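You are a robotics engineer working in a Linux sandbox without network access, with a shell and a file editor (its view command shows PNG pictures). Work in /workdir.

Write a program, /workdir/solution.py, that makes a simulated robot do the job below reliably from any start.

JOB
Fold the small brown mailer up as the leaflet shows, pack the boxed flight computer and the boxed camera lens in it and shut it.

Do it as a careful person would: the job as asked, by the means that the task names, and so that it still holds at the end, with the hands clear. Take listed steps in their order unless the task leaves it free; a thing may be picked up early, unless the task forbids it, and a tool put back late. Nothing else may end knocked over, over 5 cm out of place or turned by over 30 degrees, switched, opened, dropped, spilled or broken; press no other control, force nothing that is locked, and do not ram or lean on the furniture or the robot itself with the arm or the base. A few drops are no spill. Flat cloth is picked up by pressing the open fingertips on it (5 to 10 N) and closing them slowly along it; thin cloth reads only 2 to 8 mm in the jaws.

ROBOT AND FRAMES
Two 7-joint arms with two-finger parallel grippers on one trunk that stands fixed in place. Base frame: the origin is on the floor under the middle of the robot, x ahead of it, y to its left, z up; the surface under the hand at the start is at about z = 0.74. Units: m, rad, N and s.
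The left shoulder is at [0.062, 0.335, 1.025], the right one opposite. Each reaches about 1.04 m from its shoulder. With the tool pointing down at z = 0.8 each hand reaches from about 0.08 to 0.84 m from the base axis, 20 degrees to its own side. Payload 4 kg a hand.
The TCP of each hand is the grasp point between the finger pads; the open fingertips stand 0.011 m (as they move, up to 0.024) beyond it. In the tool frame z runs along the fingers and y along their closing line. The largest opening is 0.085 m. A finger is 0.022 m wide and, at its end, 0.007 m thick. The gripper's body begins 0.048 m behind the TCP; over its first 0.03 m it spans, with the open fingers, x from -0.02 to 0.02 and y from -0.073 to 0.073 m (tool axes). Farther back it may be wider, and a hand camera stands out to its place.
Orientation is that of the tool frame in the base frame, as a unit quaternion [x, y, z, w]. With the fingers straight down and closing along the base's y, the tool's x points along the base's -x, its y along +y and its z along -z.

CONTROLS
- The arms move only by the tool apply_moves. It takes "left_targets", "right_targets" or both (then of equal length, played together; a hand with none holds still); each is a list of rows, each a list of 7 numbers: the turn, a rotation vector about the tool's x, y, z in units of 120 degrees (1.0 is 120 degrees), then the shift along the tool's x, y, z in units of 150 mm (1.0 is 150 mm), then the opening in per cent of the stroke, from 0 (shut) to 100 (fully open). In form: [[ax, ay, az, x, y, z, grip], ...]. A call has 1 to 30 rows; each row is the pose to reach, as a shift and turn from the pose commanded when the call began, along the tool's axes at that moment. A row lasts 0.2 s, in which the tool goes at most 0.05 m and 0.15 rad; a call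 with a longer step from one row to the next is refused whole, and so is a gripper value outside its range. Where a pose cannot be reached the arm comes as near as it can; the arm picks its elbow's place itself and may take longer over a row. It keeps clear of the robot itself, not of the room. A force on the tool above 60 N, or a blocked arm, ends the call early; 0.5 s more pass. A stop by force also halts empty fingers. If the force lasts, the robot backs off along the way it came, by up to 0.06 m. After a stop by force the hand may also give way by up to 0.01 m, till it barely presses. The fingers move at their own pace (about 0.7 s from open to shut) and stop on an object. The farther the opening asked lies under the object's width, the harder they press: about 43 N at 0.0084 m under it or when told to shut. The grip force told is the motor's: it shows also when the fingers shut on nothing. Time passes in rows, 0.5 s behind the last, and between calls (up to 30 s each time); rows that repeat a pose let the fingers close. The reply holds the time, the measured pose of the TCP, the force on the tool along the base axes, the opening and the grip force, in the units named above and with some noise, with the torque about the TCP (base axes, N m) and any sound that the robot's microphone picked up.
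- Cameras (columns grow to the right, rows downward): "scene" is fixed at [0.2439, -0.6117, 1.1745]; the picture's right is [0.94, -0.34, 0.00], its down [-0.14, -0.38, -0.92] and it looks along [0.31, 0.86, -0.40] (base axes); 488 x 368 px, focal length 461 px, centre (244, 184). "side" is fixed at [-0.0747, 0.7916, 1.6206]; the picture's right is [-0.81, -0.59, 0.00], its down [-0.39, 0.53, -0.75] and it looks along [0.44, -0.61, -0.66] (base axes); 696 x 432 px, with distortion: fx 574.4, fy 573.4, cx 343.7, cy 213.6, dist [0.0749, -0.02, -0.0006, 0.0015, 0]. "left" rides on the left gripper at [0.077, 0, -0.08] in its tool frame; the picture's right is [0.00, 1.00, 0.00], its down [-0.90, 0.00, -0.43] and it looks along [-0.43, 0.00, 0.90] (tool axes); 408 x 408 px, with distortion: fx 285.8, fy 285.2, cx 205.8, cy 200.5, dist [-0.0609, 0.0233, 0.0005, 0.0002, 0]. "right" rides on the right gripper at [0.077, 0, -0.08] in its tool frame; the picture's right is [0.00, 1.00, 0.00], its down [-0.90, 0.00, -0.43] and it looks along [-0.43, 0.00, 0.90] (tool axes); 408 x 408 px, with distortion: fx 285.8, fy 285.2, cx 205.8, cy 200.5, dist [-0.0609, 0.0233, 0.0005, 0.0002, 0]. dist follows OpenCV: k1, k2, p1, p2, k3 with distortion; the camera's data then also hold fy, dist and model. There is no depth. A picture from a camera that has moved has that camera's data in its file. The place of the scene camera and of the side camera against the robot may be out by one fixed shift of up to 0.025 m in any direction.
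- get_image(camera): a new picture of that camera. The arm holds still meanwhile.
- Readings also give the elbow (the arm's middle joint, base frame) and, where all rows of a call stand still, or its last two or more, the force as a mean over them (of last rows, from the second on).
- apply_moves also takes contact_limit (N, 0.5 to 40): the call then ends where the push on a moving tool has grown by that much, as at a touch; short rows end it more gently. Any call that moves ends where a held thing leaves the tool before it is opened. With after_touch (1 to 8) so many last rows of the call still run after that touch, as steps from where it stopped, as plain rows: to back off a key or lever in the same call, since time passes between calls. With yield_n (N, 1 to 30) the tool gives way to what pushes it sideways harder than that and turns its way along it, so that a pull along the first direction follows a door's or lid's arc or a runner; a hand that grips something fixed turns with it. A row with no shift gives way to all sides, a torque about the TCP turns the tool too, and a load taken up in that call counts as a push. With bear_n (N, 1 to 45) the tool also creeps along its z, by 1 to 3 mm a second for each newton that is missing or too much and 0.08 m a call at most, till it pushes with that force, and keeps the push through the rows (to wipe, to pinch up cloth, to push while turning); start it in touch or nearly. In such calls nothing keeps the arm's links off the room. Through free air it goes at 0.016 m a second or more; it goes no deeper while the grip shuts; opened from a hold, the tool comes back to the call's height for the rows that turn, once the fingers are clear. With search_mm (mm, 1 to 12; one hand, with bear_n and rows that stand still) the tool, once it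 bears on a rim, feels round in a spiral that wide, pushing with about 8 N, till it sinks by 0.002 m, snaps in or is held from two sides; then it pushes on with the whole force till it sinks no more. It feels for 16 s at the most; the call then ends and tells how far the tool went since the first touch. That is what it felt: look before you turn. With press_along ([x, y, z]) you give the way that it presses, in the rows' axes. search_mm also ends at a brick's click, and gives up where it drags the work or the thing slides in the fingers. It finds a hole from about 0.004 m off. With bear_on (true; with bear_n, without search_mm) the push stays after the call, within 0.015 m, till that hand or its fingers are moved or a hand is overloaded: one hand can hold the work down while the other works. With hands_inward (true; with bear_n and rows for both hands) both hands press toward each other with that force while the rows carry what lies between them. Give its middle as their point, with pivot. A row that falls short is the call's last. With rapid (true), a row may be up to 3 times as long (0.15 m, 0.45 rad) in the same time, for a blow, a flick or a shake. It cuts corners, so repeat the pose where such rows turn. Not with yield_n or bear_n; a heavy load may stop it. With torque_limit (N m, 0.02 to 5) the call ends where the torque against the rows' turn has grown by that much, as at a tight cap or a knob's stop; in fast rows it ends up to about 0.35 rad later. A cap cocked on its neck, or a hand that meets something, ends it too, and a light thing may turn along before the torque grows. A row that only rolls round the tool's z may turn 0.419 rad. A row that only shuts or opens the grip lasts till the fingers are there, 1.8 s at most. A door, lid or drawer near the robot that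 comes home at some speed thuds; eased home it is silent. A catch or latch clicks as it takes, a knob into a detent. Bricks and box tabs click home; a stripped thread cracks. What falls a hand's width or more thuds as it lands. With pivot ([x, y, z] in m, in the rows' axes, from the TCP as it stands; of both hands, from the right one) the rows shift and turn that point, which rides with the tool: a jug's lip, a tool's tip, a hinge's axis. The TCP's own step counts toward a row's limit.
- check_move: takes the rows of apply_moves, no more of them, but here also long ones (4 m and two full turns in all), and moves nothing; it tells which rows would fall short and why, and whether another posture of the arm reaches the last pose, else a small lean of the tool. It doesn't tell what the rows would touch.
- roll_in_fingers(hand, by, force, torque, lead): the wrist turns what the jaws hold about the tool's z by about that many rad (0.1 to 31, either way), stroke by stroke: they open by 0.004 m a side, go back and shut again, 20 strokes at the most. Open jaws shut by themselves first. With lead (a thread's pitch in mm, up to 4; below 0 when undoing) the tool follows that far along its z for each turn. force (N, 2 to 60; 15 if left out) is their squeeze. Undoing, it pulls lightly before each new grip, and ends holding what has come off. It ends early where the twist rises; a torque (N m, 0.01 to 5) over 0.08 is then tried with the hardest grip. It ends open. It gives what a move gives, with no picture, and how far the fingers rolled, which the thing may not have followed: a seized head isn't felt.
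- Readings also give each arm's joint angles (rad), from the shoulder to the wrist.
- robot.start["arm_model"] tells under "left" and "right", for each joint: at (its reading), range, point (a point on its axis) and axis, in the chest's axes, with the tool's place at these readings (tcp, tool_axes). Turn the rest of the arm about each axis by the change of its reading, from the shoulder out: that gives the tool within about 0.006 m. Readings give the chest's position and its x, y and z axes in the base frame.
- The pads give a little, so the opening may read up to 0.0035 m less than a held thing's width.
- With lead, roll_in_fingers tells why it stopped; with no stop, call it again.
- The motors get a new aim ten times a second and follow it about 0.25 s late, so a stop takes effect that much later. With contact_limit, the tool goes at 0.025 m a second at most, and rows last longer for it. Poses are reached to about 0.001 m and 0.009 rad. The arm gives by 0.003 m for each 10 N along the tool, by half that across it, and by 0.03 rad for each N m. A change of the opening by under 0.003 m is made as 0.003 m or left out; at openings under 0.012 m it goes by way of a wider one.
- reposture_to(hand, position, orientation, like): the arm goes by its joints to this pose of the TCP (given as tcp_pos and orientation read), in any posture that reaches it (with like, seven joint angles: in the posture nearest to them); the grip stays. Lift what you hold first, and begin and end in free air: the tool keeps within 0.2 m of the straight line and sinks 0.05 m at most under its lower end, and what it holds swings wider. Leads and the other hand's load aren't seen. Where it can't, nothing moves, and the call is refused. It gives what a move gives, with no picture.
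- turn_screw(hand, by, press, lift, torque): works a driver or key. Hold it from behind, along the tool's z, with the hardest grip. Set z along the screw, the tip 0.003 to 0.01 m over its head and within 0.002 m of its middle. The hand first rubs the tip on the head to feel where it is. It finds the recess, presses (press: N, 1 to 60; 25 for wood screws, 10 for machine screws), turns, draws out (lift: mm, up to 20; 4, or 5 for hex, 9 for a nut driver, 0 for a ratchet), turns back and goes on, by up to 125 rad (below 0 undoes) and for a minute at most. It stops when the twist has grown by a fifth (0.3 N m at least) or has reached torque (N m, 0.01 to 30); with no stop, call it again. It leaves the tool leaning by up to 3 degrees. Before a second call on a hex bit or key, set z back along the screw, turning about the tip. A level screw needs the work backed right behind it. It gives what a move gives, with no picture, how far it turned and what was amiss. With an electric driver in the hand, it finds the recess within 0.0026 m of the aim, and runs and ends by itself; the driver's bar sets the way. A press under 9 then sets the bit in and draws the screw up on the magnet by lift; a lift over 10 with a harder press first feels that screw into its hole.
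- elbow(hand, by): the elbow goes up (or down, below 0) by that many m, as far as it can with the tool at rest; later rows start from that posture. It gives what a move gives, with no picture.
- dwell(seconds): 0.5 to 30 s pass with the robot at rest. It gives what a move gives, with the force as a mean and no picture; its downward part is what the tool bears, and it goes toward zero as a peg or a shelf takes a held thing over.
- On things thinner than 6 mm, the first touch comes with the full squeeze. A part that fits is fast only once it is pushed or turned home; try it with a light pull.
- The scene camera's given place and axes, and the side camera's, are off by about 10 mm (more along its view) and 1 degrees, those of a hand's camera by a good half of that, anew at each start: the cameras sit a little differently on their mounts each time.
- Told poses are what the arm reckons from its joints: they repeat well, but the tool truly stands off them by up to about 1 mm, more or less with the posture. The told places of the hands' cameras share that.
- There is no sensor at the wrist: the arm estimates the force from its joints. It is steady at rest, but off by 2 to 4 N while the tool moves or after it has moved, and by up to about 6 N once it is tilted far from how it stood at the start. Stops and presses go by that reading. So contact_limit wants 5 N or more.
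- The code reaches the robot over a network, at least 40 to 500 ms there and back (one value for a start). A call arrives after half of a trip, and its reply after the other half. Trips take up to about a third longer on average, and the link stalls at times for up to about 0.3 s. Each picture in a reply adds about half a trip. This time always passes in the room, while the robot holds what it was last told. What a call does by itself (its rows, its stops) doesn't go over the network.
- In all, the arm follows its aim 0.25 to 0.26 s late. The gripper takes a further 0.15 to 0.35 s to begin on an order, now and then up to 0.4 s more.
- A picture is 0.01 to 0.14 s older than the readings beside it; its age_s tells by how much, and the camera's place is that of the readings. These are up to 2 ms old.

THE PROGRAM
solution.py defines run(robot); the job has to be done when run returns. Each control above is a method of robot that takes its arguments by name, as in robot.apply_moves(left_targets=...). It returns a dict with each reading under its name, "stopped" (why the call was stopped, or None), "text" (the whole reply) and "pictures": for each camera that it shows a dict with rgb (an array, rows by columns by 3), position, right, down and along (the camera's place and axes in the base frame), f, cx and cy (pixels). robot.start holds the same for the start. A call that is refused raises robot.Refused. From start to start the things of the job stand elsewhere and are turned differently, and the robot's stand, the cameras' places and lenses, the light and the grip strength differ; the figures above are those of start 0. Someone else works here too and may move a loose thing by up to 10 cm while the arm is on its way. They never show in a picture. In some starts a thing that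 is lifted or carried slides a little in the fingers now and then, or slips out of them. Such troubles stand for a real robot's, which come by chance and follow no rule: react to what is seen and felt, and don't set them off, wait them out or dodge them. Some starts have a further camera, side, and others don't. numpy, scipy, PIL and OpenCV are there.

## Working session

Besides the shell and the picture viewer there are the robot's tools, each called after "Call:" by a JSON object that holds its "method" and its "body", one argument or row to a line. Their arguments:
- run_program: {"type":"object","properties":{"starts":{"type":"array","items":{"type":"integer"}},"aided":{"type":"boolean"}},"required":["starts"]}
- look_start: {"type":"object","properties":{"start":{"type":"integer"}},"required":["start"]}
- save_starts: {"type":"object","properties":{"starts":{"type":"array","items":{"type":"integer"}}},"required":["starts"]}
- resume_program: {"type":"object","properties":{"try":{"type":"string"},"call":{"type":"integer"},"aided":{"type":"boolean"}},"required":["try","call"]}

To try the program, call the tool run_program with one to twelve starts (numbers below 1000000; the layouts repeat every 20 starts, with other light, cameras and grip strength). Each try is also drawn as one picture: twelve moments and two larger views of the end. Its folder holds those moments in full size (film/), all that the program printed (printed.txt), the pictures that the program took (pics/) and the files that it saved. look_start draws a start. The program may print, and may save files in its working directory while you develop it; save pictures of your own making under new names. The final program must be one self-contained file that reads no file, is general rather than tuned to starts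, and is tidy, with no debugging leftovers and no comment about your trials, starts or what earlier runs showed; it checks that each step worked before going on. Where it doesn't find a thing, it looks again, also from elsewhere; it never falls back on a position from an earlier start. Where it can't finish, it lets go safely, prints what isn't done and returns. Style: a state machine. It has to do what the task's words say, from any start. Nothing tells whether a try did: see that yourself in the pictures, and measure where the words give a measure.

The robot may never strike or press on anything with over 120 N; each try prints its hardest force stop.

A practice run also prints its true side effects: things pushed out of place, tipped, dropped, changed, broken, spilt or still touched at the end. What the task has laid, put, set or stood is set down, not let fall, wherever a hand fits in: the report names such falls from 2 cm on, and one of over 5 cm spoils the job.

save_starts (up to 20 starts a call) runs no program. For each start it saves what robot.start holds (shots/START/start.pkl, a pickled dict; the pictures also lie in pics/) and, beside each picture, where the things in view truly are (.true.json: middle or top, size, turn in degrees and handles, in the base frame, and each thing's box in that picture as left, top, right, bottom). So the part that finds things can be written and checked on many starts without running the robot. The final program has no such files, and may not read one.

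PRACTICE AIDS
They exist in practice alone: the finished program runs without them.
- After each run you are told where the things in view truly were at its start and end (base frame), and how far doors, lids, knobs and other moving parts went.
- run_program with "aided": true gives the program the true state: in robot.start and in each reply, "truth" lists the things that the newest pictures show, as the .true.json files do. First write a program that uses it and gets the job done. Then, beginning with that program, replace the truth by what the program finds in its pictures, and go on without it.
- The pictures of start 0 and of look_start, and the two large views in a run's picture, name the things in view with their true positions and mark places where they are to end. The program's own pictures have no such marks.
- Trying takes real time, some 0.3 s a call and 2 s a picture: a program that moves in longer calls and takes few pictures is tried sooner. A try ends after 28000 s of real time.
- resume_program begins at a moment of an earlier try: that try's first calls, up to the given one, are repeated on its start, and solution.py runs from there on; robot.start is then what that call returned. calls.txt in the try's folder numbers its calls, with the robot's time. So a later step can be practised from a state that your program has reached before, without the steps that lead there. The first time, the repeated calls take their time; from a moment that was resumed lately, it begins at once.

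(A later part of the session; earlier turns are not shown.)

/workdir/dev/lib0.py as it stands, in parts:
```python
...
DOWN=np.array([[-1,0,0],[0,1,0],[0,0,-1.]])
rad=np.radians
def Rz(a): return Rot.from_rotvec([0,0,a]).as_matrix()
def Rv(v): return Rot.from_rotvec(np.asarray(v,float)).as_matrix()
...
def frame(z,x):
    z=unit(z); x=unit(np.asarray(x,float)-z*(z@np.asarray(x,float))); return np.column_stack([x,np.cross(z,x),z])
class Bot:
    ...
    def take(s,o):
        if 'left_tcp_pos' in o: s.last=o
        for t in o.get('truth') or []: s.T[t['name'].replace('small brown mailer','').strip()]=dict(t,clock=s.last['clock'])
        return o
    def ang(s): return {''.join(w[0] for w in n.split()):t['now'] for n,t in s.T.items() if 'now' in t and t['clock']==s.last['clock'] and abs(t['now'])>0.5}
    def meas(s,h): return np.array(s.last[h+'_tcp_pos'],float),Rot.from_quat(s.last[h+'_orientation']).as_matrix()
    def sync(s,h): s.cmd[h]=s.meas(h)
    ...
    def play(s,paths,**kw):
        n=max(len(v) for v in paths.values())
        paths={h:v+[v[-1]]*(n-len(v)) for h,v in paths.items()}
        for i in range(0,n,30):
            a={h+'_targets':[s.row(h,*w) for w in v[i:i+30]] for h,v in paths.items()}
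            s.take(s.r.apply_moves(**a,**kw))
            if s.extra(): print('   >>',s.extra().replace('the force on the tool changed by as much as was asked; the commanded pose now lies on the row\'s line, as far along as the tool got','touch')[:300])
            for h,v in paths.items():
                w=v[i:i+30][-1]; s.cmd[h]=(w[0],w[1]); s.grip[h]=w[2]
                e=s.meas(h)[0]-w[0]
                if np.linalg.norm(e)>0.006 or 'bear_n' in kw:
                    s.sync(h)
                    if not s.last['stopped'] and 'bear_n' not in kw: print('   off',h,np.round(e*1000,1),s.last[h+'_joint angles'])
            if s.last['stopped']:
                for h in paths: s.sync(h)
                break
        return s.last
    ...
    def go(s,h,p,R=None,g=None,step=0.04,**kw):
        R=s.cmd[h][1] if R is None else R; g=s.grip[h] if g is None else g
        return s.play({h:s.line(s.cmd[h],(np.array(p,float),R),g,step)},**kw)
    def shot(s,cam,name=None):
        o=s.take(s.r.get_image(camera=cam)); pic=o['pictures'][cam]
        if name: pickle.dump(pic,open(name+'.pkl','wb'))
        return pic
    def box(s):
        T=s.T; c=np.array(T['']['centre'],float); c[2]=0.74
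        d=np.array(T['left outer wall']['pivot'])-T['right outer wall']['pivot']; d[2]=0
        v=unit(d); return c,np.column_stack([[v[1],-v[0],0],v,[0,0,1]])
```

Call:
{"method": "resume_program", "body": {
  "try": "006_start6",
  "call": 17,
  "aided": true
}}

```text
start 6: the program ran to its end; ended at 128 s after 25 calls; force stops 0; side effects: returns box is still touched; picture: runs/007_start6/film.png
truly, at the start (base frame, m): small brown mailer middle [0.428, 0.009, 0.741], turned -82.0 degrees; boxed flight computer middle [0.388, 0.304, 0.748], turned -28.0 degrees; small brown mailer inside top [0.432, 0.01, 0.743], turned -82.0 degrees; boxed camera lens middle [0.397, -0.291, 0.748], turned 134.0 degrees; small brown mailer right inner wall middle [0.453, -0.172, 0.741], turned to -0.0 degrees (shut 90.0, open 0.0); small brown mailer right wall top middle [0.448, -0.14, 0.741], turned to -0.0 degrees (shut 90.0, open 0.0); small brown mailer right back ear middle [0.521, -0.086, 0.741], turned to 0.0 degrees (shut 90.0, open 0.0); small brown mailer right outer wall middle [0.444, -0.108, 0.741], turned to -0.0 degrees (shut 90.0, open 0.0); small brown mailer right lid wing middle [0.6, -0.067, 0.741], turned to 0.0 degrees (shut 90.0, open 0.0); small brown mailer right front ear middle [0.364, -0.108, 0.741], turned to -0.0 degrees (shut 90.0, open 0.0); small brown mailer back wall middle [0.508, 0.02, 0.741], turned to -0.0 degrees (shut 90.0, open 0.0); small brown mailer left inner wall middle [0.404, 0.191, 0.741], turned to -0.0 degrees (shut 90.0, open 0.0); small brown mailer left wall top middle [0.408, 0.159, 0.741], turned to -0.0 degrees (shut 90.0, open 0.0); small brown mailer lid middle [0.587, 0.031, 0.741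], turned to -0.0 degrees (shut 90.0, open 0.0); small brown mailer left outer wall middle [0.412, 0.126, 0.741], turned to -0.0 degrees (shut 90.0, open 0.0); small brown mailer left back ear middle [0.493, 0.127, 0.741], turned to 0.0 degrees (shut 90.0, open 0.0)
truly, at the end (base frame, m): small brown mailer middle [0.433, 0.008, 0.741], turned -82.0 degrees; boxed flight computer middle [0.388, 0.304, 0.748], turned -28.0 degrees; small brown mailer inside top [0.437, 0.009, 0.743], turned -82.0 degrees; boxed camera lens middle [0.397, -0.291, 0.748], turned 134.0 degrees; small brown mailer front wall middle [0.353, -0.003, 0.744], turned to 5.7 degrees (shut 90.0, open 0.0); small brown mailer back wall middle [0.513, 0.02, 0.742], turned to 0.1 degrees (shut 90.0, open 0.0); small brown mailer right front ear middle [0.369, -0.11, 0.744], turned to 0.2 degrees (shut 90.0, open 0.0); small brown mailer right outer wall middle [0.449, -0.109, 0.742], turned to 0.2 degrees (shut 90.0, open 0.0); small brown mailer left outer wall middle [0.416, 0.125, 0.742], turned to 0.3 degrees (shut 90.0, open 0.0); small brown mailer right back ear middle [0.527, -0.087, 0.742], turned to 0.3 degrees (shut 90.0, open 0.0); small brown mailer left back ear middle [0.496, 0.126, 0.742], turned to 0.1 degrees (shut 90.0, open 0.0); small brown mailer left front ear middle [0.339, 0.103, 0.744], turned to 0.0 degrees (shut 90.0, open 0.0); small brown mailer right wall top middle [0.454, -0.141, 0.742], turned to -0.0 degrees (shut 90.0, open 0.0); small brown mailer left wall top middle [0.411, 0.157, 0.742], turned to -0.0 degrees (shut 90.0, open 0.0); small brown mailer lid middle [0.591, 0.031, 0.742], turned to -0.1 degrees (shut 90.0, open 0.0); small brown mailer right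 inner wall middle [0.459, -0.173, 0.742], turned to -0.0 degrees (shut 90.0, open 0.0)
truly, parts that move: small brown mailer right inner wall turns from 90 (shut) to 0 (open) degrees: -0 at the start, -0 to -0 on the way, -0 at the end; small brown mailer right wall top turns from 90 (shut) to 0 (open) degrees: -0 at the start, -0 to -0 on the way, -0 at the end; small brown mailer right back ear turns from 90 (shut) to 0 (open) degrees: 0 at the start, 0 to 0.3 on the way, 0.3 at the end; small brown mailer right outer wall turns from 90 (shut) to 0 (open) degrees: -0 at the start, -0 to 0.3 on the way, 0.2 at the end; small brown mailer right lid wing turns from 90 (shut) to 0 (open) degrees: 0 at the start, 0 to 0 on the way, 0 at the end; small brown mailer right front ear turns from 90 (shut) to 0 (open) degrees: -0 at the start, -0 to 0.2 on the way, 0.2 at the end; small brown mailer back wall turns from 90 (shut) to 0 (open) degrees: -0 at the start, -0 to 0.1 on the way, 0.1 at the end; small brown mailer left inner wall turns from 90 (shut) to 0 (open) degrees: -0 at the start, -0 to -0 on the way, -0 at the end
start   [-114.9  -35.7   44.6] F [-7.1 -4.   0.9] 22.3 [0.432, 0.009] 0
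   off right [6.7 2.3 2.5] [-0.023, 0.73, -0.723, 2.194, 0.307, 0.188, 2.463]
45      [-96.8 -35.7  59.5] F [ 2.5 -0.7 -0.5] 5.6 [0.432, 0.009] 0
 back   [-125.7  -36.9   30.6] F [-0.5 -0.5  1.7] 5.6 [0.432, 0.009] 0
60      [-93.7 -36.4  47.5] F [0.7 1.  0. ] 5.6 [0.432, 0.009] 0
 back   [-125.8  -36.5   30.3] F [ 0.5 -1.   0.6] 5.6 [0.432, 0.009] 0
75      [-79.4 -36.5  47.5] F [ 0.5 -0.7  2.1] 5.6 [0.432, 0.009] 0
 back   [-125.6  -36.8   30.8] F [ 1.3 -1.   1.7] 5.6 [0.432, 0.009] 0
90      [-64.6 -37.1  46.9] F [-0.5  0.1  0. ] 5.7 [0.432, 0.009] 0
 back   [-125.1  -36.7   30.4] F [-0.3 -1.3 -0.8] 5.7 [0.432, 0.009] 0
105     [-55.2 -36.6  55.9] F [-0.3 -0.6 -0.6] 5.7 [0.432, 0.008] 0
 back   [-124.9  -36.7   30. ] F [-0.7 -1.   2.1] 5.7 [0.432, 0.008] 0
120     [-47.2 -36.9  51.9] F [-0.7 -0.4  0.3] 5.7 [0.432, 0.008] 0
 back   [-125.2  -36.9   30.9] F [ 2.7 -0.6 -0.8] 5.7 [0.433, 0.008] 0
dwell   [-125.6  -36.8   30.2] F [ 0.7 -0.2  1.5] 5.7 [0.433, 0.008] 0
dwell   [-125.6  -36.8   30.2] F [ 0.7 -0.3  1.4] 5.7 [0.433, 0.008] 0
dwell   [-125.6  -36.8   30.2] F [ 0.7 -0.4  1.5] 5.7 [0.433, 0.008] 0
```

```bash
cd /workdir && cat > dev/exp3.py <<'E'
def run(robot):
    b=Bot(robot); b.grip={'left':100,'right':0}
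    c=np.array([0.4285,0.009,0.74]); M=Rz(rad(8.0)); W=lambda u,v,z:c+M@np.array([u,v,z])/1000
    def st(tag,h='right'):
        print(f"{tag:7s}",np.round(M.T@(b.meas(h)[0]-c)*1000,1),'F',np.round(M.T@b.last[h+'_force'],1),b.ang().get('fw'),b.T['']['centre'][:2],b.T['']['tilt'])
    st('start')
    R=b.cmd['right'][1]
    def at(a,r,dz=0): return W(-51.4-r*np.cos(rad(a))-10,-35,r*np.sin(rad(a))+22.6+dz)
    def arc(a0,a1,r,dz=0): b.play({'right':[(at(a,r,dz),R,0) for a in np.linspace(a0,a1,int(abs(a1-a0)/3)+2)]})
    b.go('right',at(0,51),step=0.003); st('push')
    arc(0,25,51); st('25'); arc(25,45,51); st('45')
    b.go('right',at(45,70),step=0.005); st('rel')
    for a in (60,75,90,105,120,135):
        a0=b.ang().get('fw',0); dz=-min(58*np.sin(rad(a0))-1,25)
        b.go('right',at(0,75,40)); b.go('right',at(a0,70,dz)); b.go('right',at(a0,54,dz),step=0.004)
        if a0<55: arc(a0,55,54,dz)
        if a<=90:
            p=at(a,60); p[2]=b.cmd['right'][0][2]; b.go('right',p,step=0.004)
        else:
            b.go('right',at(90,32)-M[:,0]*0.004,step=0.004)
            b.play({'right':[(at(x,32)+M@[-0.002*np.sin(rad(x)),0,-0.002*np.cos(rad(x))],R,0) for x in np.linspace(90,a,8)]})
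        st(f'{a}')
        if a>90: b.go('right',at(85,35),step=0.005)
        b.go('right',at(0,75,25),step=0.01); st(' back')
    for i in range(2):
        b.take(robot.dwell(seconds=15)); st('dwell')
    b.shot('scene','d')
E
cat dev/lib0.py dev/exp3.py > solution.py; python3 -c "import solution"; sed -n 6,10p runs/006_start6/calls.txt
```

```text
6 19.0 s apply_moves
7 19.4 s get_image
8 21.6 s apply_moves
9 22.7 s apply_moves
10 24.2 s apply_moves
```

Call:
{"method": "resume_program", "body": {
  "try": "006_start6",
  "call": 9,
  "aided": true
}}

```text
start 6: the program ran to its end; ended at 159 s after 49 calls; force stops 0; side effects: returns box is still touched; picture: runs/008_start6/film.png
truly, at the start (base frame, m): small brown mailer middle [0.428, 0.009, 0.741], turned -82.0 degrees; boxed flight computer middle [0.388, 0.304, 0.748], turned -28.0 degrees; small brown mailer inside top [0.432, 0.01, 0.743], turned -82.0 degrees; boxed camera lens middle [0.397, -0.291, 0.748], turned 134.0 degrees; small brown mailer right inner wall middle [0.453, -0.172, 0.741], turned to -0.0 degrees (shut 90.0, open 0.0); small brown mailer right wall top middle [0.448, -0.14, 0.741], turned to -0.0 degrees (shut 90.0, open 0.0); small brown mailer right back ear middle [0.521, -0.086, 0.741], turned to 0.0 degrees (shut 90.0, open 0.0); small brown mailer right outer wall middle [0.444, -0.108, 0.741], turned to -0.0 degrees (shut 90.0, open 0.0); small brown mailer right lid wing middle [0.6, -0.067, 0.741], turned to 0.0 degrees (shut 90.0, open 0.0); small brown mailer right front ear middle [0.364, -0.108, 0.741], turned to -0.0 degrees (shut 90.0, open 0.0); small brown mailer back wall middle [0.508, 0.02, 0.741], turned to -0.0 degrees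 (shut 90.0, open 0.0); small brown mailer left inner wall middle [0.404, 0.191, 0.741], turned to -0.0 degrees (shut 90.0, open 0.0); small brown mailer left wall top middle [0.408, 0.159, 0.741], turned to -0.0 degrees (shut 90.0, open 0.0); small brown mailer lid middle [0.587, 0.031, 0.741], turned to -0.0 degrees (shut 90.0, open 0.0); small brown mailer left outer wall middle [0.412, 0.126, 0.741], turned to -0.0 degrees (shut 90.0, open 0.0); small brown mailer left back ear middle [0.493, 0.127, 0.741], turned to 0.0 degrees (shut 90.0, open 0.0)
truly, at the end (base frame, m): small brown mailer middle [0.432, 0.008, 0.741], turned -82.0 degrees; boxed flight computer middle [0.388, 0.304, 0.748], turned -28.0 degrees; small brown mailer inside top [0.436, 0.008, 0.743], turned -82.0 degrees; boxed camera lens middle [0.397, -0.291, 0.748], turned 134.0 degrees; small brown mailer back wall middle [0.512, 0.019, 0.742], turned to 0.1 degrees (shut 90.0, open 0.0); small brown mailer front wall middle [0.352, -0.004, 0.742], turned to 1.5 degrees (shut 90.0, open 0.0); small brown mailer right front ear middle [0.368, -0.11, 0.742], turned to 0.1 degrees (shut 90.0, open 0.0); small brown mailer right outer wall middle [0.449, -0.109, 0.742], turned to 0.4 degrees (shut 90.0, open 0.0); small brown mailer left outer wall middle [0.415, 0.124, 0.742], turned to 0.6 degrees (shut 90.0, open 0.0); small brown mailer right back ear middle [0.526, -0.088, 0.742], turned to 0.2 degrees (shut 90.0, open 0.0); small brown mailer left back ear middle [0.496, 0.125, 0.742], turned to 0.1 degrees (shut 90.0, open 0.0); small brown mailer left front ear middle [0.338, 0.103, 0.742], turned to 0.0 degrees (shut 90.0, open 0.0); small brown mailer right wall top middle [0.453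, -0.142, 0.742], turned to -0.0 degrees (shut 90.0, open 0.0); small brown mailer left wall top middle [0.411, 0.157, 0.742], turned to 0.0 degrees (shut 90.0, open 0.0); small brown mailer lid middle [0.591, 0.03, 0.742], turned to -0.1 degrees (shut 90.0, open 0.0); small brown mailer right inner wall middle [0.458, -0.173, 0.742], turned to -0.0 degrees (shut 90.0, open 0.0)
truly, parts that move: small brown mailer right inner wall turns from 90 (shut) to 0 (open) degrees: -0 at the start, -0 to -0 on the way, -0 at the end; small brown mailer right wall top turns from 90 (shut) to 0 (open) degrees: -0 at the start, -0 to -0 on the way, -0 at the end; small brown mailer right back ear turns from 90 (shut) to 0 (open) degrees: 0 at the start, 0 to 0.2 on the way, 0.2 at the end; small brown mailer right outer wall turns from 90 (shut) to 0 (open) degrees: -0 at the start, -0 to 0.5 on the way, 0.4 at the end; small brown mailer right lid wing turns from 90 (shut) to 0 (open) degrees: 0 at the start, 0 to 0 on the way, 0 at the end; small brown mailer right front ear turns from 90 (shut) to 0 (open) degrees: -0 at the start, -0 to 0.2 on the way, 0.1 at the end; small brown mailer back wall turns from 90 (shut) to 0 (open) degrees: -0 at the start, -0 to 0.2 on the way, 0.1 at the end; small brown mailer left inner wall turns from 90 (shut) to 0 (open) degrees: -0 at the start, -0 to -0 on the way, -0 at the end
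start   [-121.6  -35.4   22.8] F [-0.2 -1.8  1.6] None [0.428, 0.009] 0
push    [-118.   -35.6   22.5] F [-9.1 -3.   4.6] None [0.43, 0.009] 0
25      [-106.8  -34.5   43.8] F [-1.5  1.8  1.7] None [0.431, 0.009] 0
45      [-96.7 -34.2  58.7] F [-2.3 -1.3  1. ] None [0.431, 0.009] 0
rel     [-110.8  -34.9   71.9] F [ 1.  -0.8  1.6] None [0.431, 0.009] 0
60      [-90.9 -34.3  67.7] F [-0.6  0.8  1.6] 1.2 [0.431, 0.009] 0
 back   [-135.7  -34.9   47.6] F [-0.6  0.4  1.9] 1.2 [0.431, 0.009] 0
75      [-76.1 -34.4  66.1] F [-0.4 -0.1  1.4] 0.9 [0.431, 0.008] 0
 back   [-136.4  -34.6   47.5] F [0.4 0.2 1.2] 0.9 [0.431, 0.008] 0
90      [-60.7 -34.5  66.4] F [-0.2 -2.4  1.2] 1.5 [0.431, 0.008] 0
 back   [-135.5  -34.5   47.3] F [ 0.8 -0.6  1.4] 1.5 [0.431, 0.008] 0
105     [-54.8 -34.4  53.1] F [-1.  -1.2  1.7] 1.2 [0.432, 0.008] 0
 back   [-135.6  -34.3   47.8] F [ 0.3 -0.6  0.8] 1.2 [0.432, 0.008] 0
120     [-46.8 -34.4  51.1] F [ 0.4 -1.   1.3] 1.3 [0.432, 0.008] 0
 back   [-136.4  -34.9   48.1] F [-0.1 -0.3  1.2] 1.3 [0.432, 0.008] 0
135     [-40.3 -35.   46.4] F [-0.3  0.2  2.6] 1.5 [0.432, 0.008] 0
 back   [-136.7  -34.7   47.5] F [-0.9  0.   2. ] 1.5 [0.432, 0.008] 0
dwell   [-135.7  -35.1   47.4] F [-0.4 -0.7  2.2] 1.5 [0.432, 0.008] 0
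dwell   [-135.7  -35.1   47.4] F [-0.4 -0.8  2.1] 1.5 [0.432, 0.008] 0
```

```bash
cd /workdir && cat > dev/exp3.py <<'E'
def run(robot):
    b=Bot(robot); b.grip={'left':100,'right':0}
    c=np.array([0.432,0.009,0.74]); M=Rz(rad(8.3)); W=lambda u,v,z:c+M@np.array([u,v,z])/1000
    def st(tag,h='right'):
        print(f"{tag:7s}",np.round(M.T@(b.meas(h)[0]-c)*1000,1),'F',np.round(M.T@b.last[h+'_force'],1),b.ang().get('fw'),b.T['']['centre'][:2],b.T['']['tilt'])
    st('start')
    R=b.cmd['right'][1]
    def at(a,r,dz=0): return W(-51.4-r*np.cos(rad(a))-10,-35,r*np.sin(rad(a))+22.6+dz)
    def crank(a1,n=8,step=1.5):
        while True:
            a0=b.ang().get('fw',0); a=min(a1,a0+10)
            p=b.cmd['right'][0]; m=rad((a0+a)/2)
            b.play({'right':[(p+at(x,58)-at(a0,58),R,0) for x in np.linspace(a0,a,int((a-a0)/step)+2)[1:]]},bear_n=n,press_along=list(R.T@M@[np.cos(m),0,-np.sin(m)])); st('crank')
            if a>=a1 or b.ang().get('fw',0)<a0: break
    crank(45)
    b.go('right',b.cmd['right'][0]+at(45,75)-at(45,58),step=0.005); b.sync('right'); st('rel')
    for a in (60,75,90,105,120,135):
        a0=b.ang().get('fw',0); dz=-min(58*np.sin(rad(a0))-1,25)
        if a0<8: break
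        b.go('right',at(0,75,40)); b.go('right',at(a0,70,dz)); b.go('right',at(a0,55,dz),step=0.004)
        if a0<55: b.play({'right':[(at(x,55,dz),R,0) for x in np.linspace(a0,55,14)]})
        if a<=90:
            p=at(a,60); p[2]=b.cmd['right'][0][2]; b.go('right',p,step=0.004)
        else:
            b.go('right',at(90,32)-M[:,0]*0.004,step=0.004)
            b.play({'right':[(at(x,32)+M@[-0.002*np.sin(rad(x)),0,-0.002*np.cos(rad(x))],R,0) for x in np.linspace(90,a,8)]})
        st(f'{a}')
        if a>90: b.go('right',at(85,35),step=0.005)
        b.go('right',at(0,75,8),step=0.01); st(' back')
    b.take(robot.dwell(seconds=25)); st('dwell')
    b.shot('scene','d')
E
cat dev/lib0.py dev/exp3.py > solution.py; python3 -c "import solution"
```

```text
(no output)
```

Call:
{"method": "resume_program", "body": {
  "try": "006_start6",
  "call": 17,
  "aided": true
}}

```text
start 6: the program ran to its end; ended at 155 s after 46 calls; force stops 0; side effects: returns box is still touched; picture: runs/009_start6/film.png
truly, at the start (base frame, m): small brown mailer middle [0.428, 0.009, 0.741], turned -82.0 degrees; boxed flight computer middle [0.388, 0.304, 0.748], turned -28.0 degrees; small brown mailer inside top [0.432, 0.01, 0.743], turned -82.0 degrees; boxed camera lens middle [0.397, -0.291, 0.748], turned 134.0 degrees; small brown mailer right inner wall middle [0.453, -0.172, 0.741], turned to -0.0 degrees (shut 90.0, open 0.0); small brown mailer right wall top middle [0.448, -0.14, 0.741], turned to -0.0 degrees (shut 90.0, open 0.0); small brown mailer right back ear middle [0.521, -0.086, 0.741], turned to 0.0 degrees (shut 90.0, open 0.0); small brown mailer right outer wall middle [0.444, -0.108, 0.741], turned to -0.0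 degrees (shut 90.0, open 0.0); small brown mailer right lid wing middle [0.6, -0.067, 0.741], turned to 0.0 degrees (shut 90.0, open 0.0); small brown mailer right front ear middle [0.364, -0.108, 0.741], turned to -0.0 degrees (shut 90.0, open 0.0); small brown mailer back wall middle [0.508, 0.02, 0.741], turned to -0.0 degrees (shut 90.0, open 0.0); small brown mailer left inner wall middle [0.404, 0.191, 0.741], turned to -0.0 degrees (shut 90.0, open 0.0); small brown mailer left wall top middle [0.408, 0.159, 0.741], turned to -0.0 degrees (shut 90.0, open 0.0); small brown mailer lid middle [0.587, 0.031, 0.741], turned to -0.0 degrees (shut 90.0, open 0.0); small brown mailer left outer wall middle [0.412, 0.126, 0.741], turned to -0.0 degrees (shut 90.0, open 0.0); small brown mailer left back ear middle [0.493, 0.127, 0.741], turned to 0.0 degrees (shut 90.0, open 0.0)
truly, at the end (base frame, m): small brown mailer middle [0.434, 0.008, 0.741], turned -82.0 degrees; boxed flight computer middle [0.388, 0.304, 0.748], turned -28.0 degrees; small brown mailer inside top [0.437, 0.009, 0.743], turned -82.0 degrees; boxed camera lens middle [0.397, -0.291, 0.748], turned 134.0 degrees; small brown mailer front wall middle [0.371, -0.001, 0.768], turned to 66.6 degrees (shut 90.0, open 0.0); small brown mailer back wall middle [0.514, 0.02, 0.742], turned to 0.1 degrees (shut 90.0, open 0.0); small brown mailer right front ear middle [0.387, -0.107, 0.767], turned to 0.2 degrees (shut 90.0, open 0.0); small brown mailer right outer wall middle [0.45, -0.109, 0.742], turned to 0.2 degrees (shut 90.0, open 0.0); small brown mailer left outer wall middle [0.417, 0.125, 0.742], turned to 0.3 degrees (shut 90.0, open 0.0); small brown mailer left front ear middle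 [0.356, 0.105, 0.767], turned to 0.0 degrees (shut 90.0, open 0.0); small brown mailer right back ear middle [0.528, -0.087, 0.742], turned to 0.3 degrees (shut 90.0, open 0.0); small brown mailer left back ear middle [0.497, 0.126, 0.742], turned to 0.1 degrees (shut 90.0, open 0.0); small brown mailer right wall top middle [0.455, -0.141, 0.742], turned to -0.0 degrees (shut 90.0, open 0.0); small brown mailer left wall top middle [0.412, 0.157, 0.742], turned to -0.0 degrees (shut 90.0, open 0.0); small brown mailer lid middle [0.592, 0.031, 0.742], turned to -0.1 degrees (shut 90.0, open 0.0); small brown mailer right inner wall middle [0.46, -0.173, 0.742], turned to -0.0 degrees (shut 90.0, open 0.0)
truly, parts that move: small brown mailer right inner wall turns from 90 (shut) to 0 (open) degrees: -0 at the start, -0 to -0 on the way, -0 at the end; small brown mailer right wall top turns from 90 (shut) to 0 (open) degrees: -0 at the start, -0 to -0 on the way, -0 at the end; small brown mailer right back ear turns from 90 (shut) to 0 (open) degrees: 0 at the start, 0 to 0.3 on the way, 0.3 at the end; small brown mailer right outer wall turns from 90 (shut) to 0 (open) degrees: -0 at the start, -0 to 0.3 on the way, 0.2 at the end; small brown mailer right lid wing turns from 90 (shut) to 0 (open) degrees: 0 at the start, 0 to 0 on the way, 0 at the end; small brown mailer right front ear turns from 90 (shut) to 0 (open) degrees: -0 at the start, -0 to 0.2 on the way, 0.2 at the end; small brown mailer back wall turns from 90 (shut) to 0 (open) degrees: -0 at the start, -0 to 0.1 on the way, 0.1 at the end; small brown mailer left inner wall turns from 90 (shut) to 0 (open) degrees: -0 at the start, -0 to -0 on the way, -0 at the end
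start   [-114.9  -35.7   44.6] F [-7.1 -4.   0.9] 22.3 [0.432, 0.009] 0
crank   [-110.1  -35.4   54.1] F [-9.3 -3.4  1.7] 32.2 [0.432, 0.009] 0
crank   [-97.1 -34.8  62.9] F [-0.7 -0.7  1.7] 13.3 [0.433, 0.009] 0
rel     [-109.2  -34.5   76. ] F [-0.1 -1.4  0. ] 13.3 [0.433, 0.009] 0
60      [-95.  -34.6  56. ] F [-8.5 -1.4  4.2] 55.3 [0.433, 0.009] 0
 back   [-135.2  -35.1   31.2] F [-0.2 -0.6  0. ] 25.5 [0.433, 0.009] 0
75      [-79.5 -34.7  48.5] F [-8.4 -0.8 13.8] 72.1 [0.433, 0.009] 0
 back   [-136.   -34.8   30.5] F [ 2.1 -2.1  0. ] 34.4 [0.433, 0.009] 0
   off right [-0.3  0.1  8.6] [-0.028, 0.792, -0.73, 2.068, 0.372, 0.295, 2.447]
90      [-61.7 -34.9  51.3] F [-6.1 -1.8 22.4] 90.1 [0.433, 0.008] 0
   off right [-0.5  0.6 -7.6] [0.112, 0.773, -0.586, 2.309, 0.389, -0.009, 2.367]
 back   [-136.8  -34.3   23. ] F [ 0.1 -0.2  1.1] 41.7 [0.433, 0.008] 0
105     [-56.8 -34.9  53.8] F [-4.9 -3.6  3.2] 97.9 [0.433, 0.008] 0
 back   [-136.2  -35.2   29.8] F [-0.2  0.   0.9] 51.3 [0.433, 0.008] 0
120     [-48.  -34.9  51.5] F [-5.5 -2.5  4.1] 114.7 [0.433, 0.008] 0
 back   [-136.1  -34.5   29.6] F [-0.4  0.4  1.2] 58.4 [0.433, 0.008] 0
135     [-40.9 -34.5  47.1] F [-2.6 -1.1  5.2] 130.4 [0.434, 0.008] 0
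 back   [-135.3  -34.5   29.7] F [ 0.7 -1.6  1.1] 66.6 [0.434, 0.008] 0
dwell   [-135.6  -34.5   29.9] F [ 0.7 -1.5  1.4] 66.6 [0.434, 0.008] 0
```

```bash
cd /workdir && cat > dev/ortho.py <<'E'
import pickle,cv2,numpy as np
from scipy.spatial.transform import Rotation as Rot
def proj(p,P):
    d=P-p['position']; x=d@p['right']/(d@p['along']); y=d@p['down']/(d@p['along'])
    k=p.get('dist',[0]*5); r=x*x+y*y; f=1+k[0]*r+k[1]*r*r+k[4]*r**3
    return np.stack([(x*f+2*k[2]*x*y+k[3]*(r+2*x*x))*p['f']+p['cx'],(y*f+k[2]*(r+2*y*y)+2*k[3]*x*y)*p.get('fy',p['f'])+p['cy']],-1)
def ortho(p,c,a,us,vs,z=0.743):
    M=Rot.from_rotvec([0,0,a]).as_matrix(); U,V=np.meshgrid(us,vs)
    P=np.stack([U/1000,V/1000,0*U],-1)@M.T+[c[0],c[1],z]
    m=proj(p,P).astype('f4')-0.5
    return cv2.remap(np.ascontiguousarray(p['rgb'][:,:,::-1]),m[...,0],m[...,1],cv2.INTER_CUBIC)
if __name__=='__main__':
    out=[]
    for n,(u0,u1,v0,v1) in (('top1',(-125,125,-225,-55)),('top4',(20,280,-140,10))):
        p=pickle.load(open(f'runs/002_start0/{n}.pkl','rb'))
        S=5; im=ortho(p,(0.451,0.124),np.radians(11.6),np.arange(u0,u0+260,1/S),np.arange(v0,v1,1/S))
        im=np.clip((im.astype(float)-130)*1.8+130,0,255).astype('u1')
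        for u in range(-120,281,20):
            x=(u-u0)*S; cv2.putText(im,str(u),(x+2,12),0,0.4,(255,0,0),1)
            for v in range(-220,11,20): cv2.drawMarker(im,(x,(v-v0)*S),(255,0,0),0,7,1)
        for v in range(-220,11,20): cv2.putText(im,str(v),(2,(v-v0)*S-2),0,0.4,(255,0,0),1)
        out.append(im)
    cv2.imwrite('/tmp/a.png',np.vstack(out))
E
python3 dev/ortho.py
```

```text
(no output)
```

View /tmp/a.png

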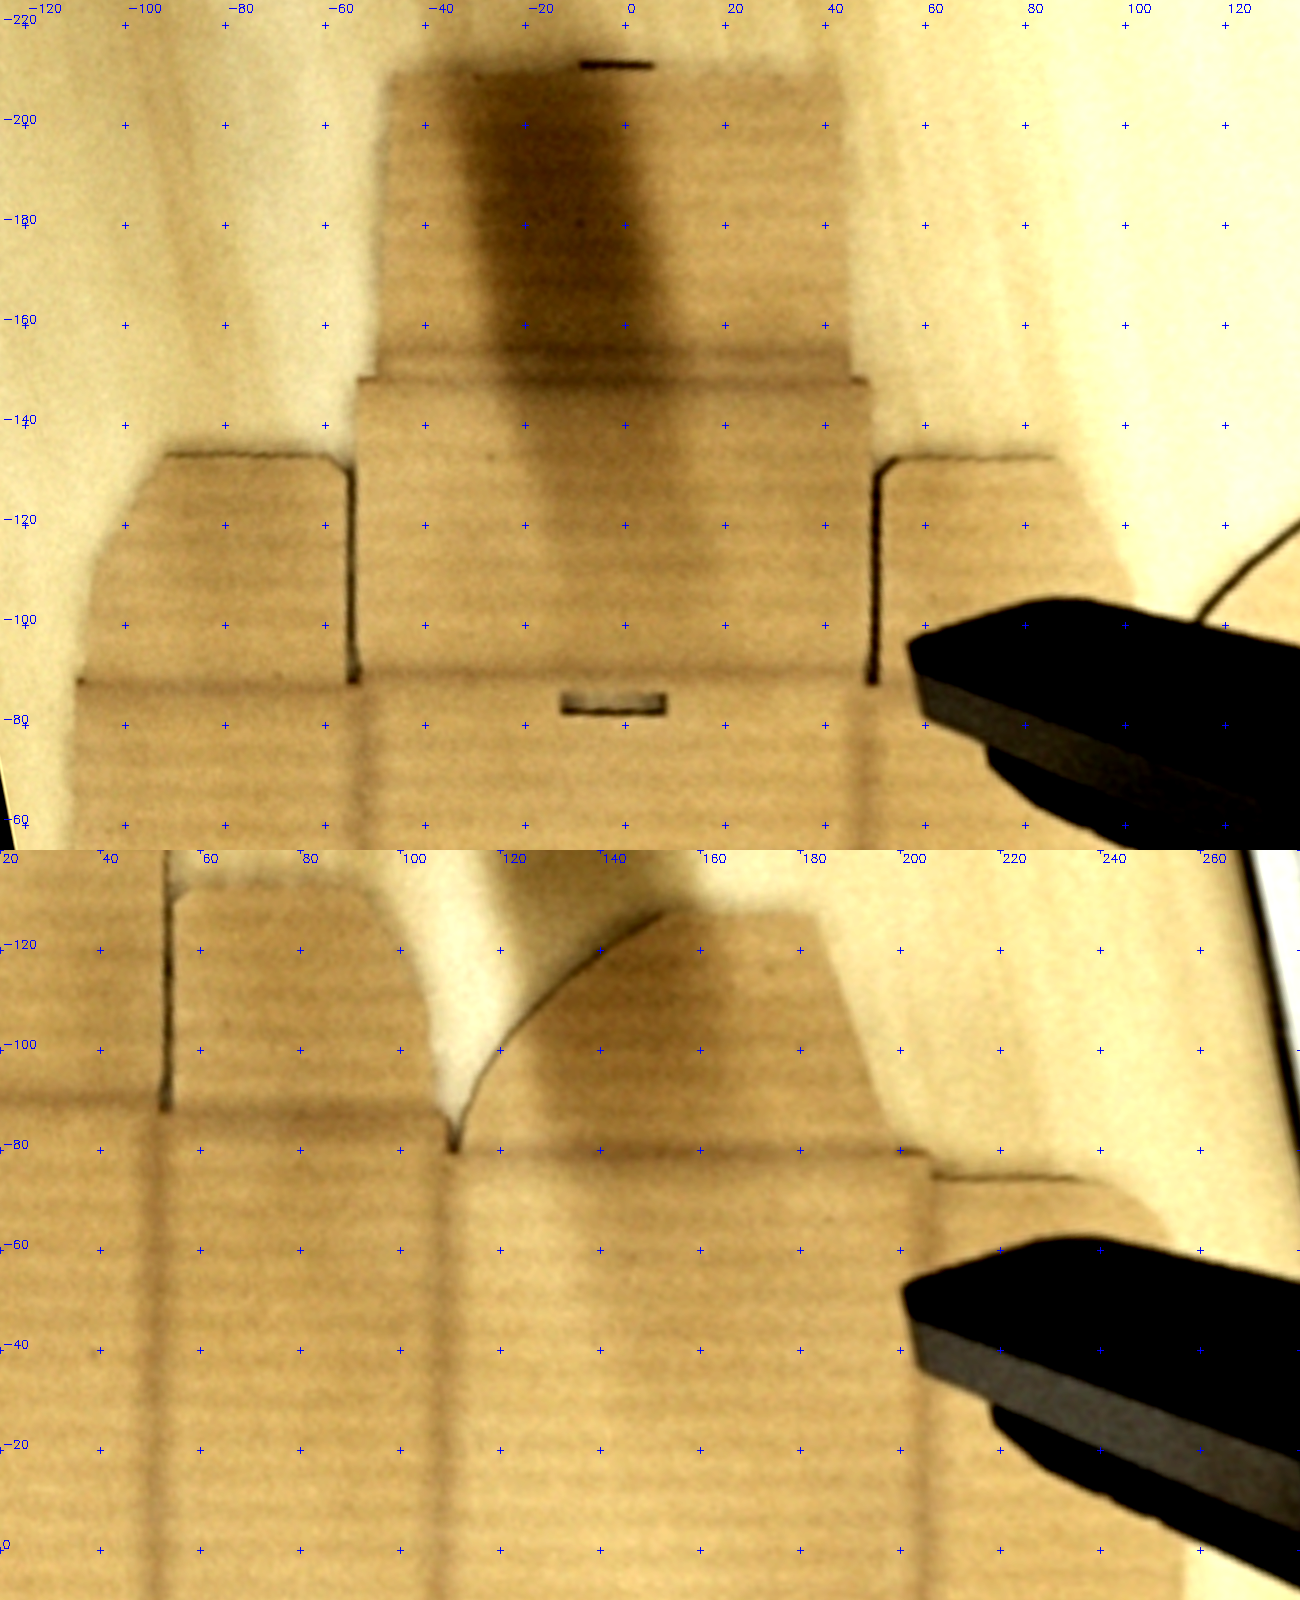

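```bash
cd /workdir && cat > dev/exp4.py <<'E'
def run(robot):
    b=Bot(robot)
    c,M=b.box(); W=lambda u,v,z:c+M@np.array([u,v,z])/1000
    P=lambda h:M.T@(b.meas(h)[0]-c)*1000
    # fingertip shape
    out=[]
    for g,tx,ty in [(100,0,0),(60,0,0),(30,0,0),(12,0,0),(0,0,0),(0,15,0),(0,30,0),(0,50,0),(0,0,-30),(100,15,0),(100,30,0),(100,50,0)]:
        R=Rv([rad(tx),0,0])@Rv([0,rad(ty),0])@DOWN
        z=0.74+0.035+0.00045*g*np.sin(rad(tx))
        b.go('right',[0.5,-0.3,z+0.01],R,g); 
        b.go('right',[0.5,-0.3,0.74],step=0.002,contact_limit=6)
        out.append((g,tx,ty,round((b.meas('right')[0][2]-0.74)*1000,1),round(b.last['right_grip_width']*1000,1),b.last['right_force'][2]))
        b.go('right',[0.5,-0.3,0.81])
    def st(tag,h,k):
        print(f"{tag:7s}",np.round(P(h),1),'F',np.round(M.T@b.last[h+'_force'],1),b.ang(),b.T['']['centre'][:2],b.T['']['tilt'])
    print(out)
    def hold(h,p,R,n=30):
        b.go(h,W(p[0],p[1],120),R,100); b.go(h,W(p[0],p[1],28)); b.go(h,W(p[0],p[1],0),step=0.004,contact_limit=6)
        b.play({h:[(*b.cmd[h],100)]*5},bear_n=n,bear_on=True,press_along=list(R.T@[0,0,-1]))
    def crank(h,edge,d,L,R,g,half,n,top,k):
        d=np.array([*d,0.]); e=np.array([*edge,0.])
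        b.go(h,W(*(e-d*(half+5)+[0,0,120])),R,g); b.go(h,W(*(e-d*(half+5)+[0,0,35]))); b.sync(h); b.shot(h)
        b.go(h,W(*(e-d*(half+5))),step=0.003,contact_limit=6); st('touch',h,k)
        b.go(h,b.cmd[h][0]+M@d*0.004+[0,0,0.0003])
        b.play({h:[(*b.cmd[h],g)]*3},bear_n=n,press_along=list(R.T@M@d)); st('push',h,k)
        at=lambda a:M@(d*L*(1-np.cos(rad(a)))+[0,0,L*np.sin(rad(a))])/1000
        for a0 in range(0,top,15):
            p=b.cmd[h][0]; m=rad(a0+7)
            b.play({h:[(p+at(x)-at(a0),R,g) for x in np.linspace(a0,a0+15,11)[1:]]},bear_n=n,press_along=list(R.T@M@(d*np.cos(m)-[0,0,np.sin(m)]))); st('crank',h,k)
        b.go(h,b.cmd[h][0]-M@d*0.025+[0,0,0.01],step=0.004); b.sync(h); st('rel',h,k)
        b.go(h,b.cmd[h][0]+[0,0,0.08]); b.sync(h)
    t=rad(25)
    hold('left',(0,40),M@frame([0,-np.sin(t),-np.cos(t)],[0,1,0]))
    crank('right',(25,-211.3),(0,1),60.5,M@DOWN,0,8,12,60,'riw')
    b.shot('scene','d')
E
sed -i "s/if s.extra(): print/if s.extra() and 'as much as was asked' not in s.extra(): print/" dev/lib0.py
cat dev/lib0.py dev/exp4.py > solution.py; python3 -c "import solution"
```

```text
(no output)
```

Call:
{"method": "run_program", "body": {
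  "starts": [7],
  "aided": true
}}

```text
start 7: the program ran to its end; ended at 112 s after 53 calls; force stops 0; side effects: returns box is still touched; picture: runs/010_start7/film.png
truly, at the start (base frame, m): small brown mailer middle [0.37, 0.044, 0.741], turned -91.0 degrees; boxed flight computer middle [0.373, 0.339, 0.748], turned 91.0 degrees; small brown mailer inside top [0.374, 0.044, 0.743], turned -91.0 degrees; boxed camera lens middle [0.363, -0.263, 0.748], turned -74.0 degrees; small brown mailer right lid wing middle [0.528, -0.058, 0.741], turned to 0.0 degrees (shut 90.0, open 0.0); small brown mailer right back ear middle [0.447, -0.065, 0.741], turned to 0.0 degrees (shut 90.0, open 0.0); small brown mailer right inner wall middle [0.366, -0.139, 0.741], turned to -0.0 degrees (shut 90.0, open 0.0); small brown mailer right wall top middle [0.366, -0.107, 0.741], turned to -0.0 degrees (shut 90.0, open 0.0); small brown mailer right outer wall middle [0.367, -0.074, 0.741], turned to -0.0 degrees (shut 90.0, open 0.0); small brown mailer lid middle [0.53, 0.04, 0.741], turned to -0.0 degrees (shut 90.0, open 0.0); small brown mailer left inner wall middle [0.374, 0.227, 0.741], turned to -0.0 degrees (shut 90.0, open 0.0); small brown mailer back wall middle [0.451, 0.042, 0.741], turned to -0.0 degrees (shut 90.0, open 0.0); small brown mailer tuck flap middle [0.606, 0.038, 0.741], turned to -0.0 degrees (shut 90.0, open 0.0); small brown mailer left wall top middle [0.374, 0.195, 0.741], turned to -0.0 degrees (shut 90.0, open 0.0); small brown mailer left back ear middle [0.452, 0.149, 0.741], turned to 0.0 degrees (shut 90.0, open 0.0); small brown mailer left outer wall middle [0.373, 0.162, 0.741], turned to -0.0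 degrees (shut 90.0, open 0.0)
truly, at the end (base frame, m): small brown mailer middle [0.37, 0.044, 0.741], turned -91.0 degrees; boxed flight computer middle [0.373, 0.339, 0.748], turned 91.0 degrees; small brown mailer inside top [0.374, 0.044, 0.743], turned -91.0 degrees; boxed camera lens middle [0.363, -0.263, 0.748], turned -74.0 degrees; small brown mailer left outer wall middle [0.373, 0.162, 0.742], turned to 0.1 degrees (shut 90.0, open 0.0); small brown mailer back wall middle [0.451, 0.042, 0.741], turned to 0.0 degrees (shut 90.0, open 0.0); small brown mailer front wall middle [0.289, 0.046, 0.742], turned to 0.0 degrees (shut 90.0, open 0.0); small brown mailer left back ear middle [0.452, 0.149, 0.742], turned to 0.0 degrees (shut 90.0, open 0.0); small brown mailer left front ear middle [0.293, 0.153, 0.742], turned to 0.0 degrees (shut 90.0, open 0.0); small brown mailer left wall top middle [0.374, 0.194, 0.742], turned to -0.0 degrees (shut 90.0, open 0.0); small brown mailer right outer wall middle [0.367, -0.074, 0.742], turned to 0.0 degrees (shut 90.0, open 0.0); small brown mailer right back ear middle [0.447, -0.066, 0.742], turned to 0.0 degrees (shut 90.0, open 0.0); small brown mailer right wall top middle [0.366, -0.107, 0.742], turned to -0.0 degrees (shut 90.0, open 0.0); small brown mailer left inner wall middle [0.375, 0.226, 0.742], turned to -0.0 degrees (shut 90.0, open 0.0); small brown mailer right inner wall middle [0.366, -0.139, 0.742], turned to 0.0 degrees (shut 90.0, open 0.0); small brown mailer right front ear middle [0.288, -0.062, 0.742], turned to 0.0 degrees (shut 90.0, open 0.0)
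truly, parts that move: small brown mailer right lid wing turns from 90 (shut) to 0 (open) degrees: 0 at the start, 0 to 0 on the way, -0 at the end; small brown mailer right back ear turns from 90 (shut) to 0 (open) degrees: 0 at the start, 0 to 0 on the way, 0 at the end; small brown mailer right inner wall turns from 90 (shut) to 0 (open) degrees: -0 at the start, -0 to -0 on the way, 0 at the end; small brown mailer right wall top turns from 90 (shut) to 0 (open) degrees: -0 at the start, -0 to -0 on the way, -0 at the end; small brown mailer right outer wall turns from 90 (shut) to 0 (open) degrees: -0 at the start, -0 to -0 on the way, 0 at the end; small brown mailer lid turns from 90 (shut) to 0 (open) degrees: -0 at the start, -0 to -0 on the way, -0 at the end; small brown mailer left inner wall turns from 90 (shut) to 0 (open) degrees: -0 at the start, -0 to -0 on the way, -0 at the end; small brown mailer back wall turns from 90 (shut) to 0 (open) degrees: -0 at the start, -0 to -0 on the way, 0 at the end
[(100, 0, 0, np.float64(10.8), 85.1, 0.5), (60, 0, 0, np.float64(20.7), 51.3, -0.2), (30, 0, 0, np.float64(23.9), 25.3, 0.7), (12, 0, 0, np.float64(24.5), 10.3, 0.2), (0, 0, 0, np.float64(23.9), 0.0, 0.7), (0, 15, 0, np.float64(24.1), 0.0, -0.2), (0, 30, 0, np.float64(22.9), 0.0, 1.5), (0, 50, 0, np.float64(19.5), 0.0, -0.5), (0, 0, -30, np.float64(26.2), 0.0, 2.8), (100, 15, 0, np.float64(21.8), 85.1, 1.9), (100, 30, 0, np.float64(29.8), 85.6, 2.9), (100, 50, 0, np.float64(43.1), 85.1, 2.1)]
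touch   [  23.8 -223.4   23.9] F [ 3.  -0.9  0.4] {} [0.37, 0.044] 0
push    [  25.1 -210.    26.8] F [ 1.3 -3.9  6.9] {} [0.37, 0.044] 0
crank   [  25.  -166.2   34.7] F [ 3.3  0.5 -0.6] {} [0.37, 0.044] 0
crank   [  24.3 -115.    31. ] F [ 1.4  1.  -0.6] {} [0.37, 0.044] 0
crank   [ 24.8 -82.4  26.9] F [ 2.2 -5.1  3.9] {} [0.37, 0.044] 0
crank   [ 25.  -61.4  26.8] F [ 1.7 -5.5  5.8] {} [0.37, 0.044] 0
rel     [ 24.4 -85.6  34.3] F [ 2.6 -0.3  0.4] {} [0.37, 0.044] 0
```

```bash
cd /workdir && cat > dev/exp4.py <<'E'
def run(robot):
    b=Bot(robot)
    c,M=b.box(); W=lambda u,v,z:c+M@np.array([u,v,z])/1000
    P=lambda h:M.T@(b.meas(h)[0]-c)*1000
    def st(tag,h,k):
        print(f"{tag:6s}",np.round(P(h),1),'F',np.round(M.T@b.last[h+'_force'],1),b.ang(),b.T['']['centre'][:2],b.last[h+'_grip_width'])
    def hold(h,p,R,n=30):
        b.go(h,W(p[0],p[1],120),R,100); b.sync(h); b.go(h,W(p[0],p[1],28)); b.go(h,W(p[0],p[1],0),step=0.004,contact_limit=6)
        b.play({h:[(*b.cmd[h],100)]*5},bear_n=n,bear_on=True,press_along=list(R.T@[0,0,-1]))
    def crank(h,edge,d,L,R,g,half,n,top,k):
        d=np.array([*d,0.]); e=np.array([*edge,0.])
        b.go(h,W(*(e-d*(half+5)+[0,0,120])),R,g); b.go(h,W(*(e-d*(half+5)+[0,0,35]))); b.sync(h); b.shot(h,k)
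        b.go(h,W(*(e-d*(half+5))),step=0.003,contact_limit=6); st('touch',h,k)
        b.go(h,b.cmd[h][0]+M@d*0.004+[0,0,0.0003])
        b.play({h:[(*b.cmd[h],g)]*3},bear_n=n,press_along=list(R.T@M@d)); st('push',h,k)
        at=lambda a:M@(d*L*(1-np.cos(rad(a)))+[0,0,L*np.sin(rad(a))])/1000
        for a0 in range(0,top,15):
            p=b.cmd[h][0]; m=rad(a0+7)
            b.play({h:[(p+at(x)-at(a0),R,g) for x in np.linspace(a0,a0+15,11)[1:]]},bear_n=n,press_along=list(R.T@M@(d*np.cos(m)-[0,0,np.sin(m)]))); st('crank',h,k)
            if np.linalg.norm(b.cmd[h][0]-p-at(a0+15)+at(a0))>0.008: break
        b.shot('scene',k+'s')
        b.go(h,b.cmd[h][0]-M@d*0.025+[0,0,0.01],step=0.004); b.sync(h); st('rel',h,k)
        b.go(h,b.cmd[h][0]+[0,0,0.08]); b.sync(h)
    t=rad(30)
    hold('left',(0,50),M@frame([0,-np.sin(t),-np.cos(t)],[0,1,0]))
    crank('right',(25,-211.3),(0,1),60.5,M@Rv([rad(4),0,0])@DOWN,100,-41.7,12,60,'pad')
    crank('right',(-110.7,-30),(1,0),59.3,M@DOWN,12,11,12,60,'side')
E
cat dev/lib0.py dev/exp4.py > solution.py; python3 -c "import solution"
```

```text
(no output)
```

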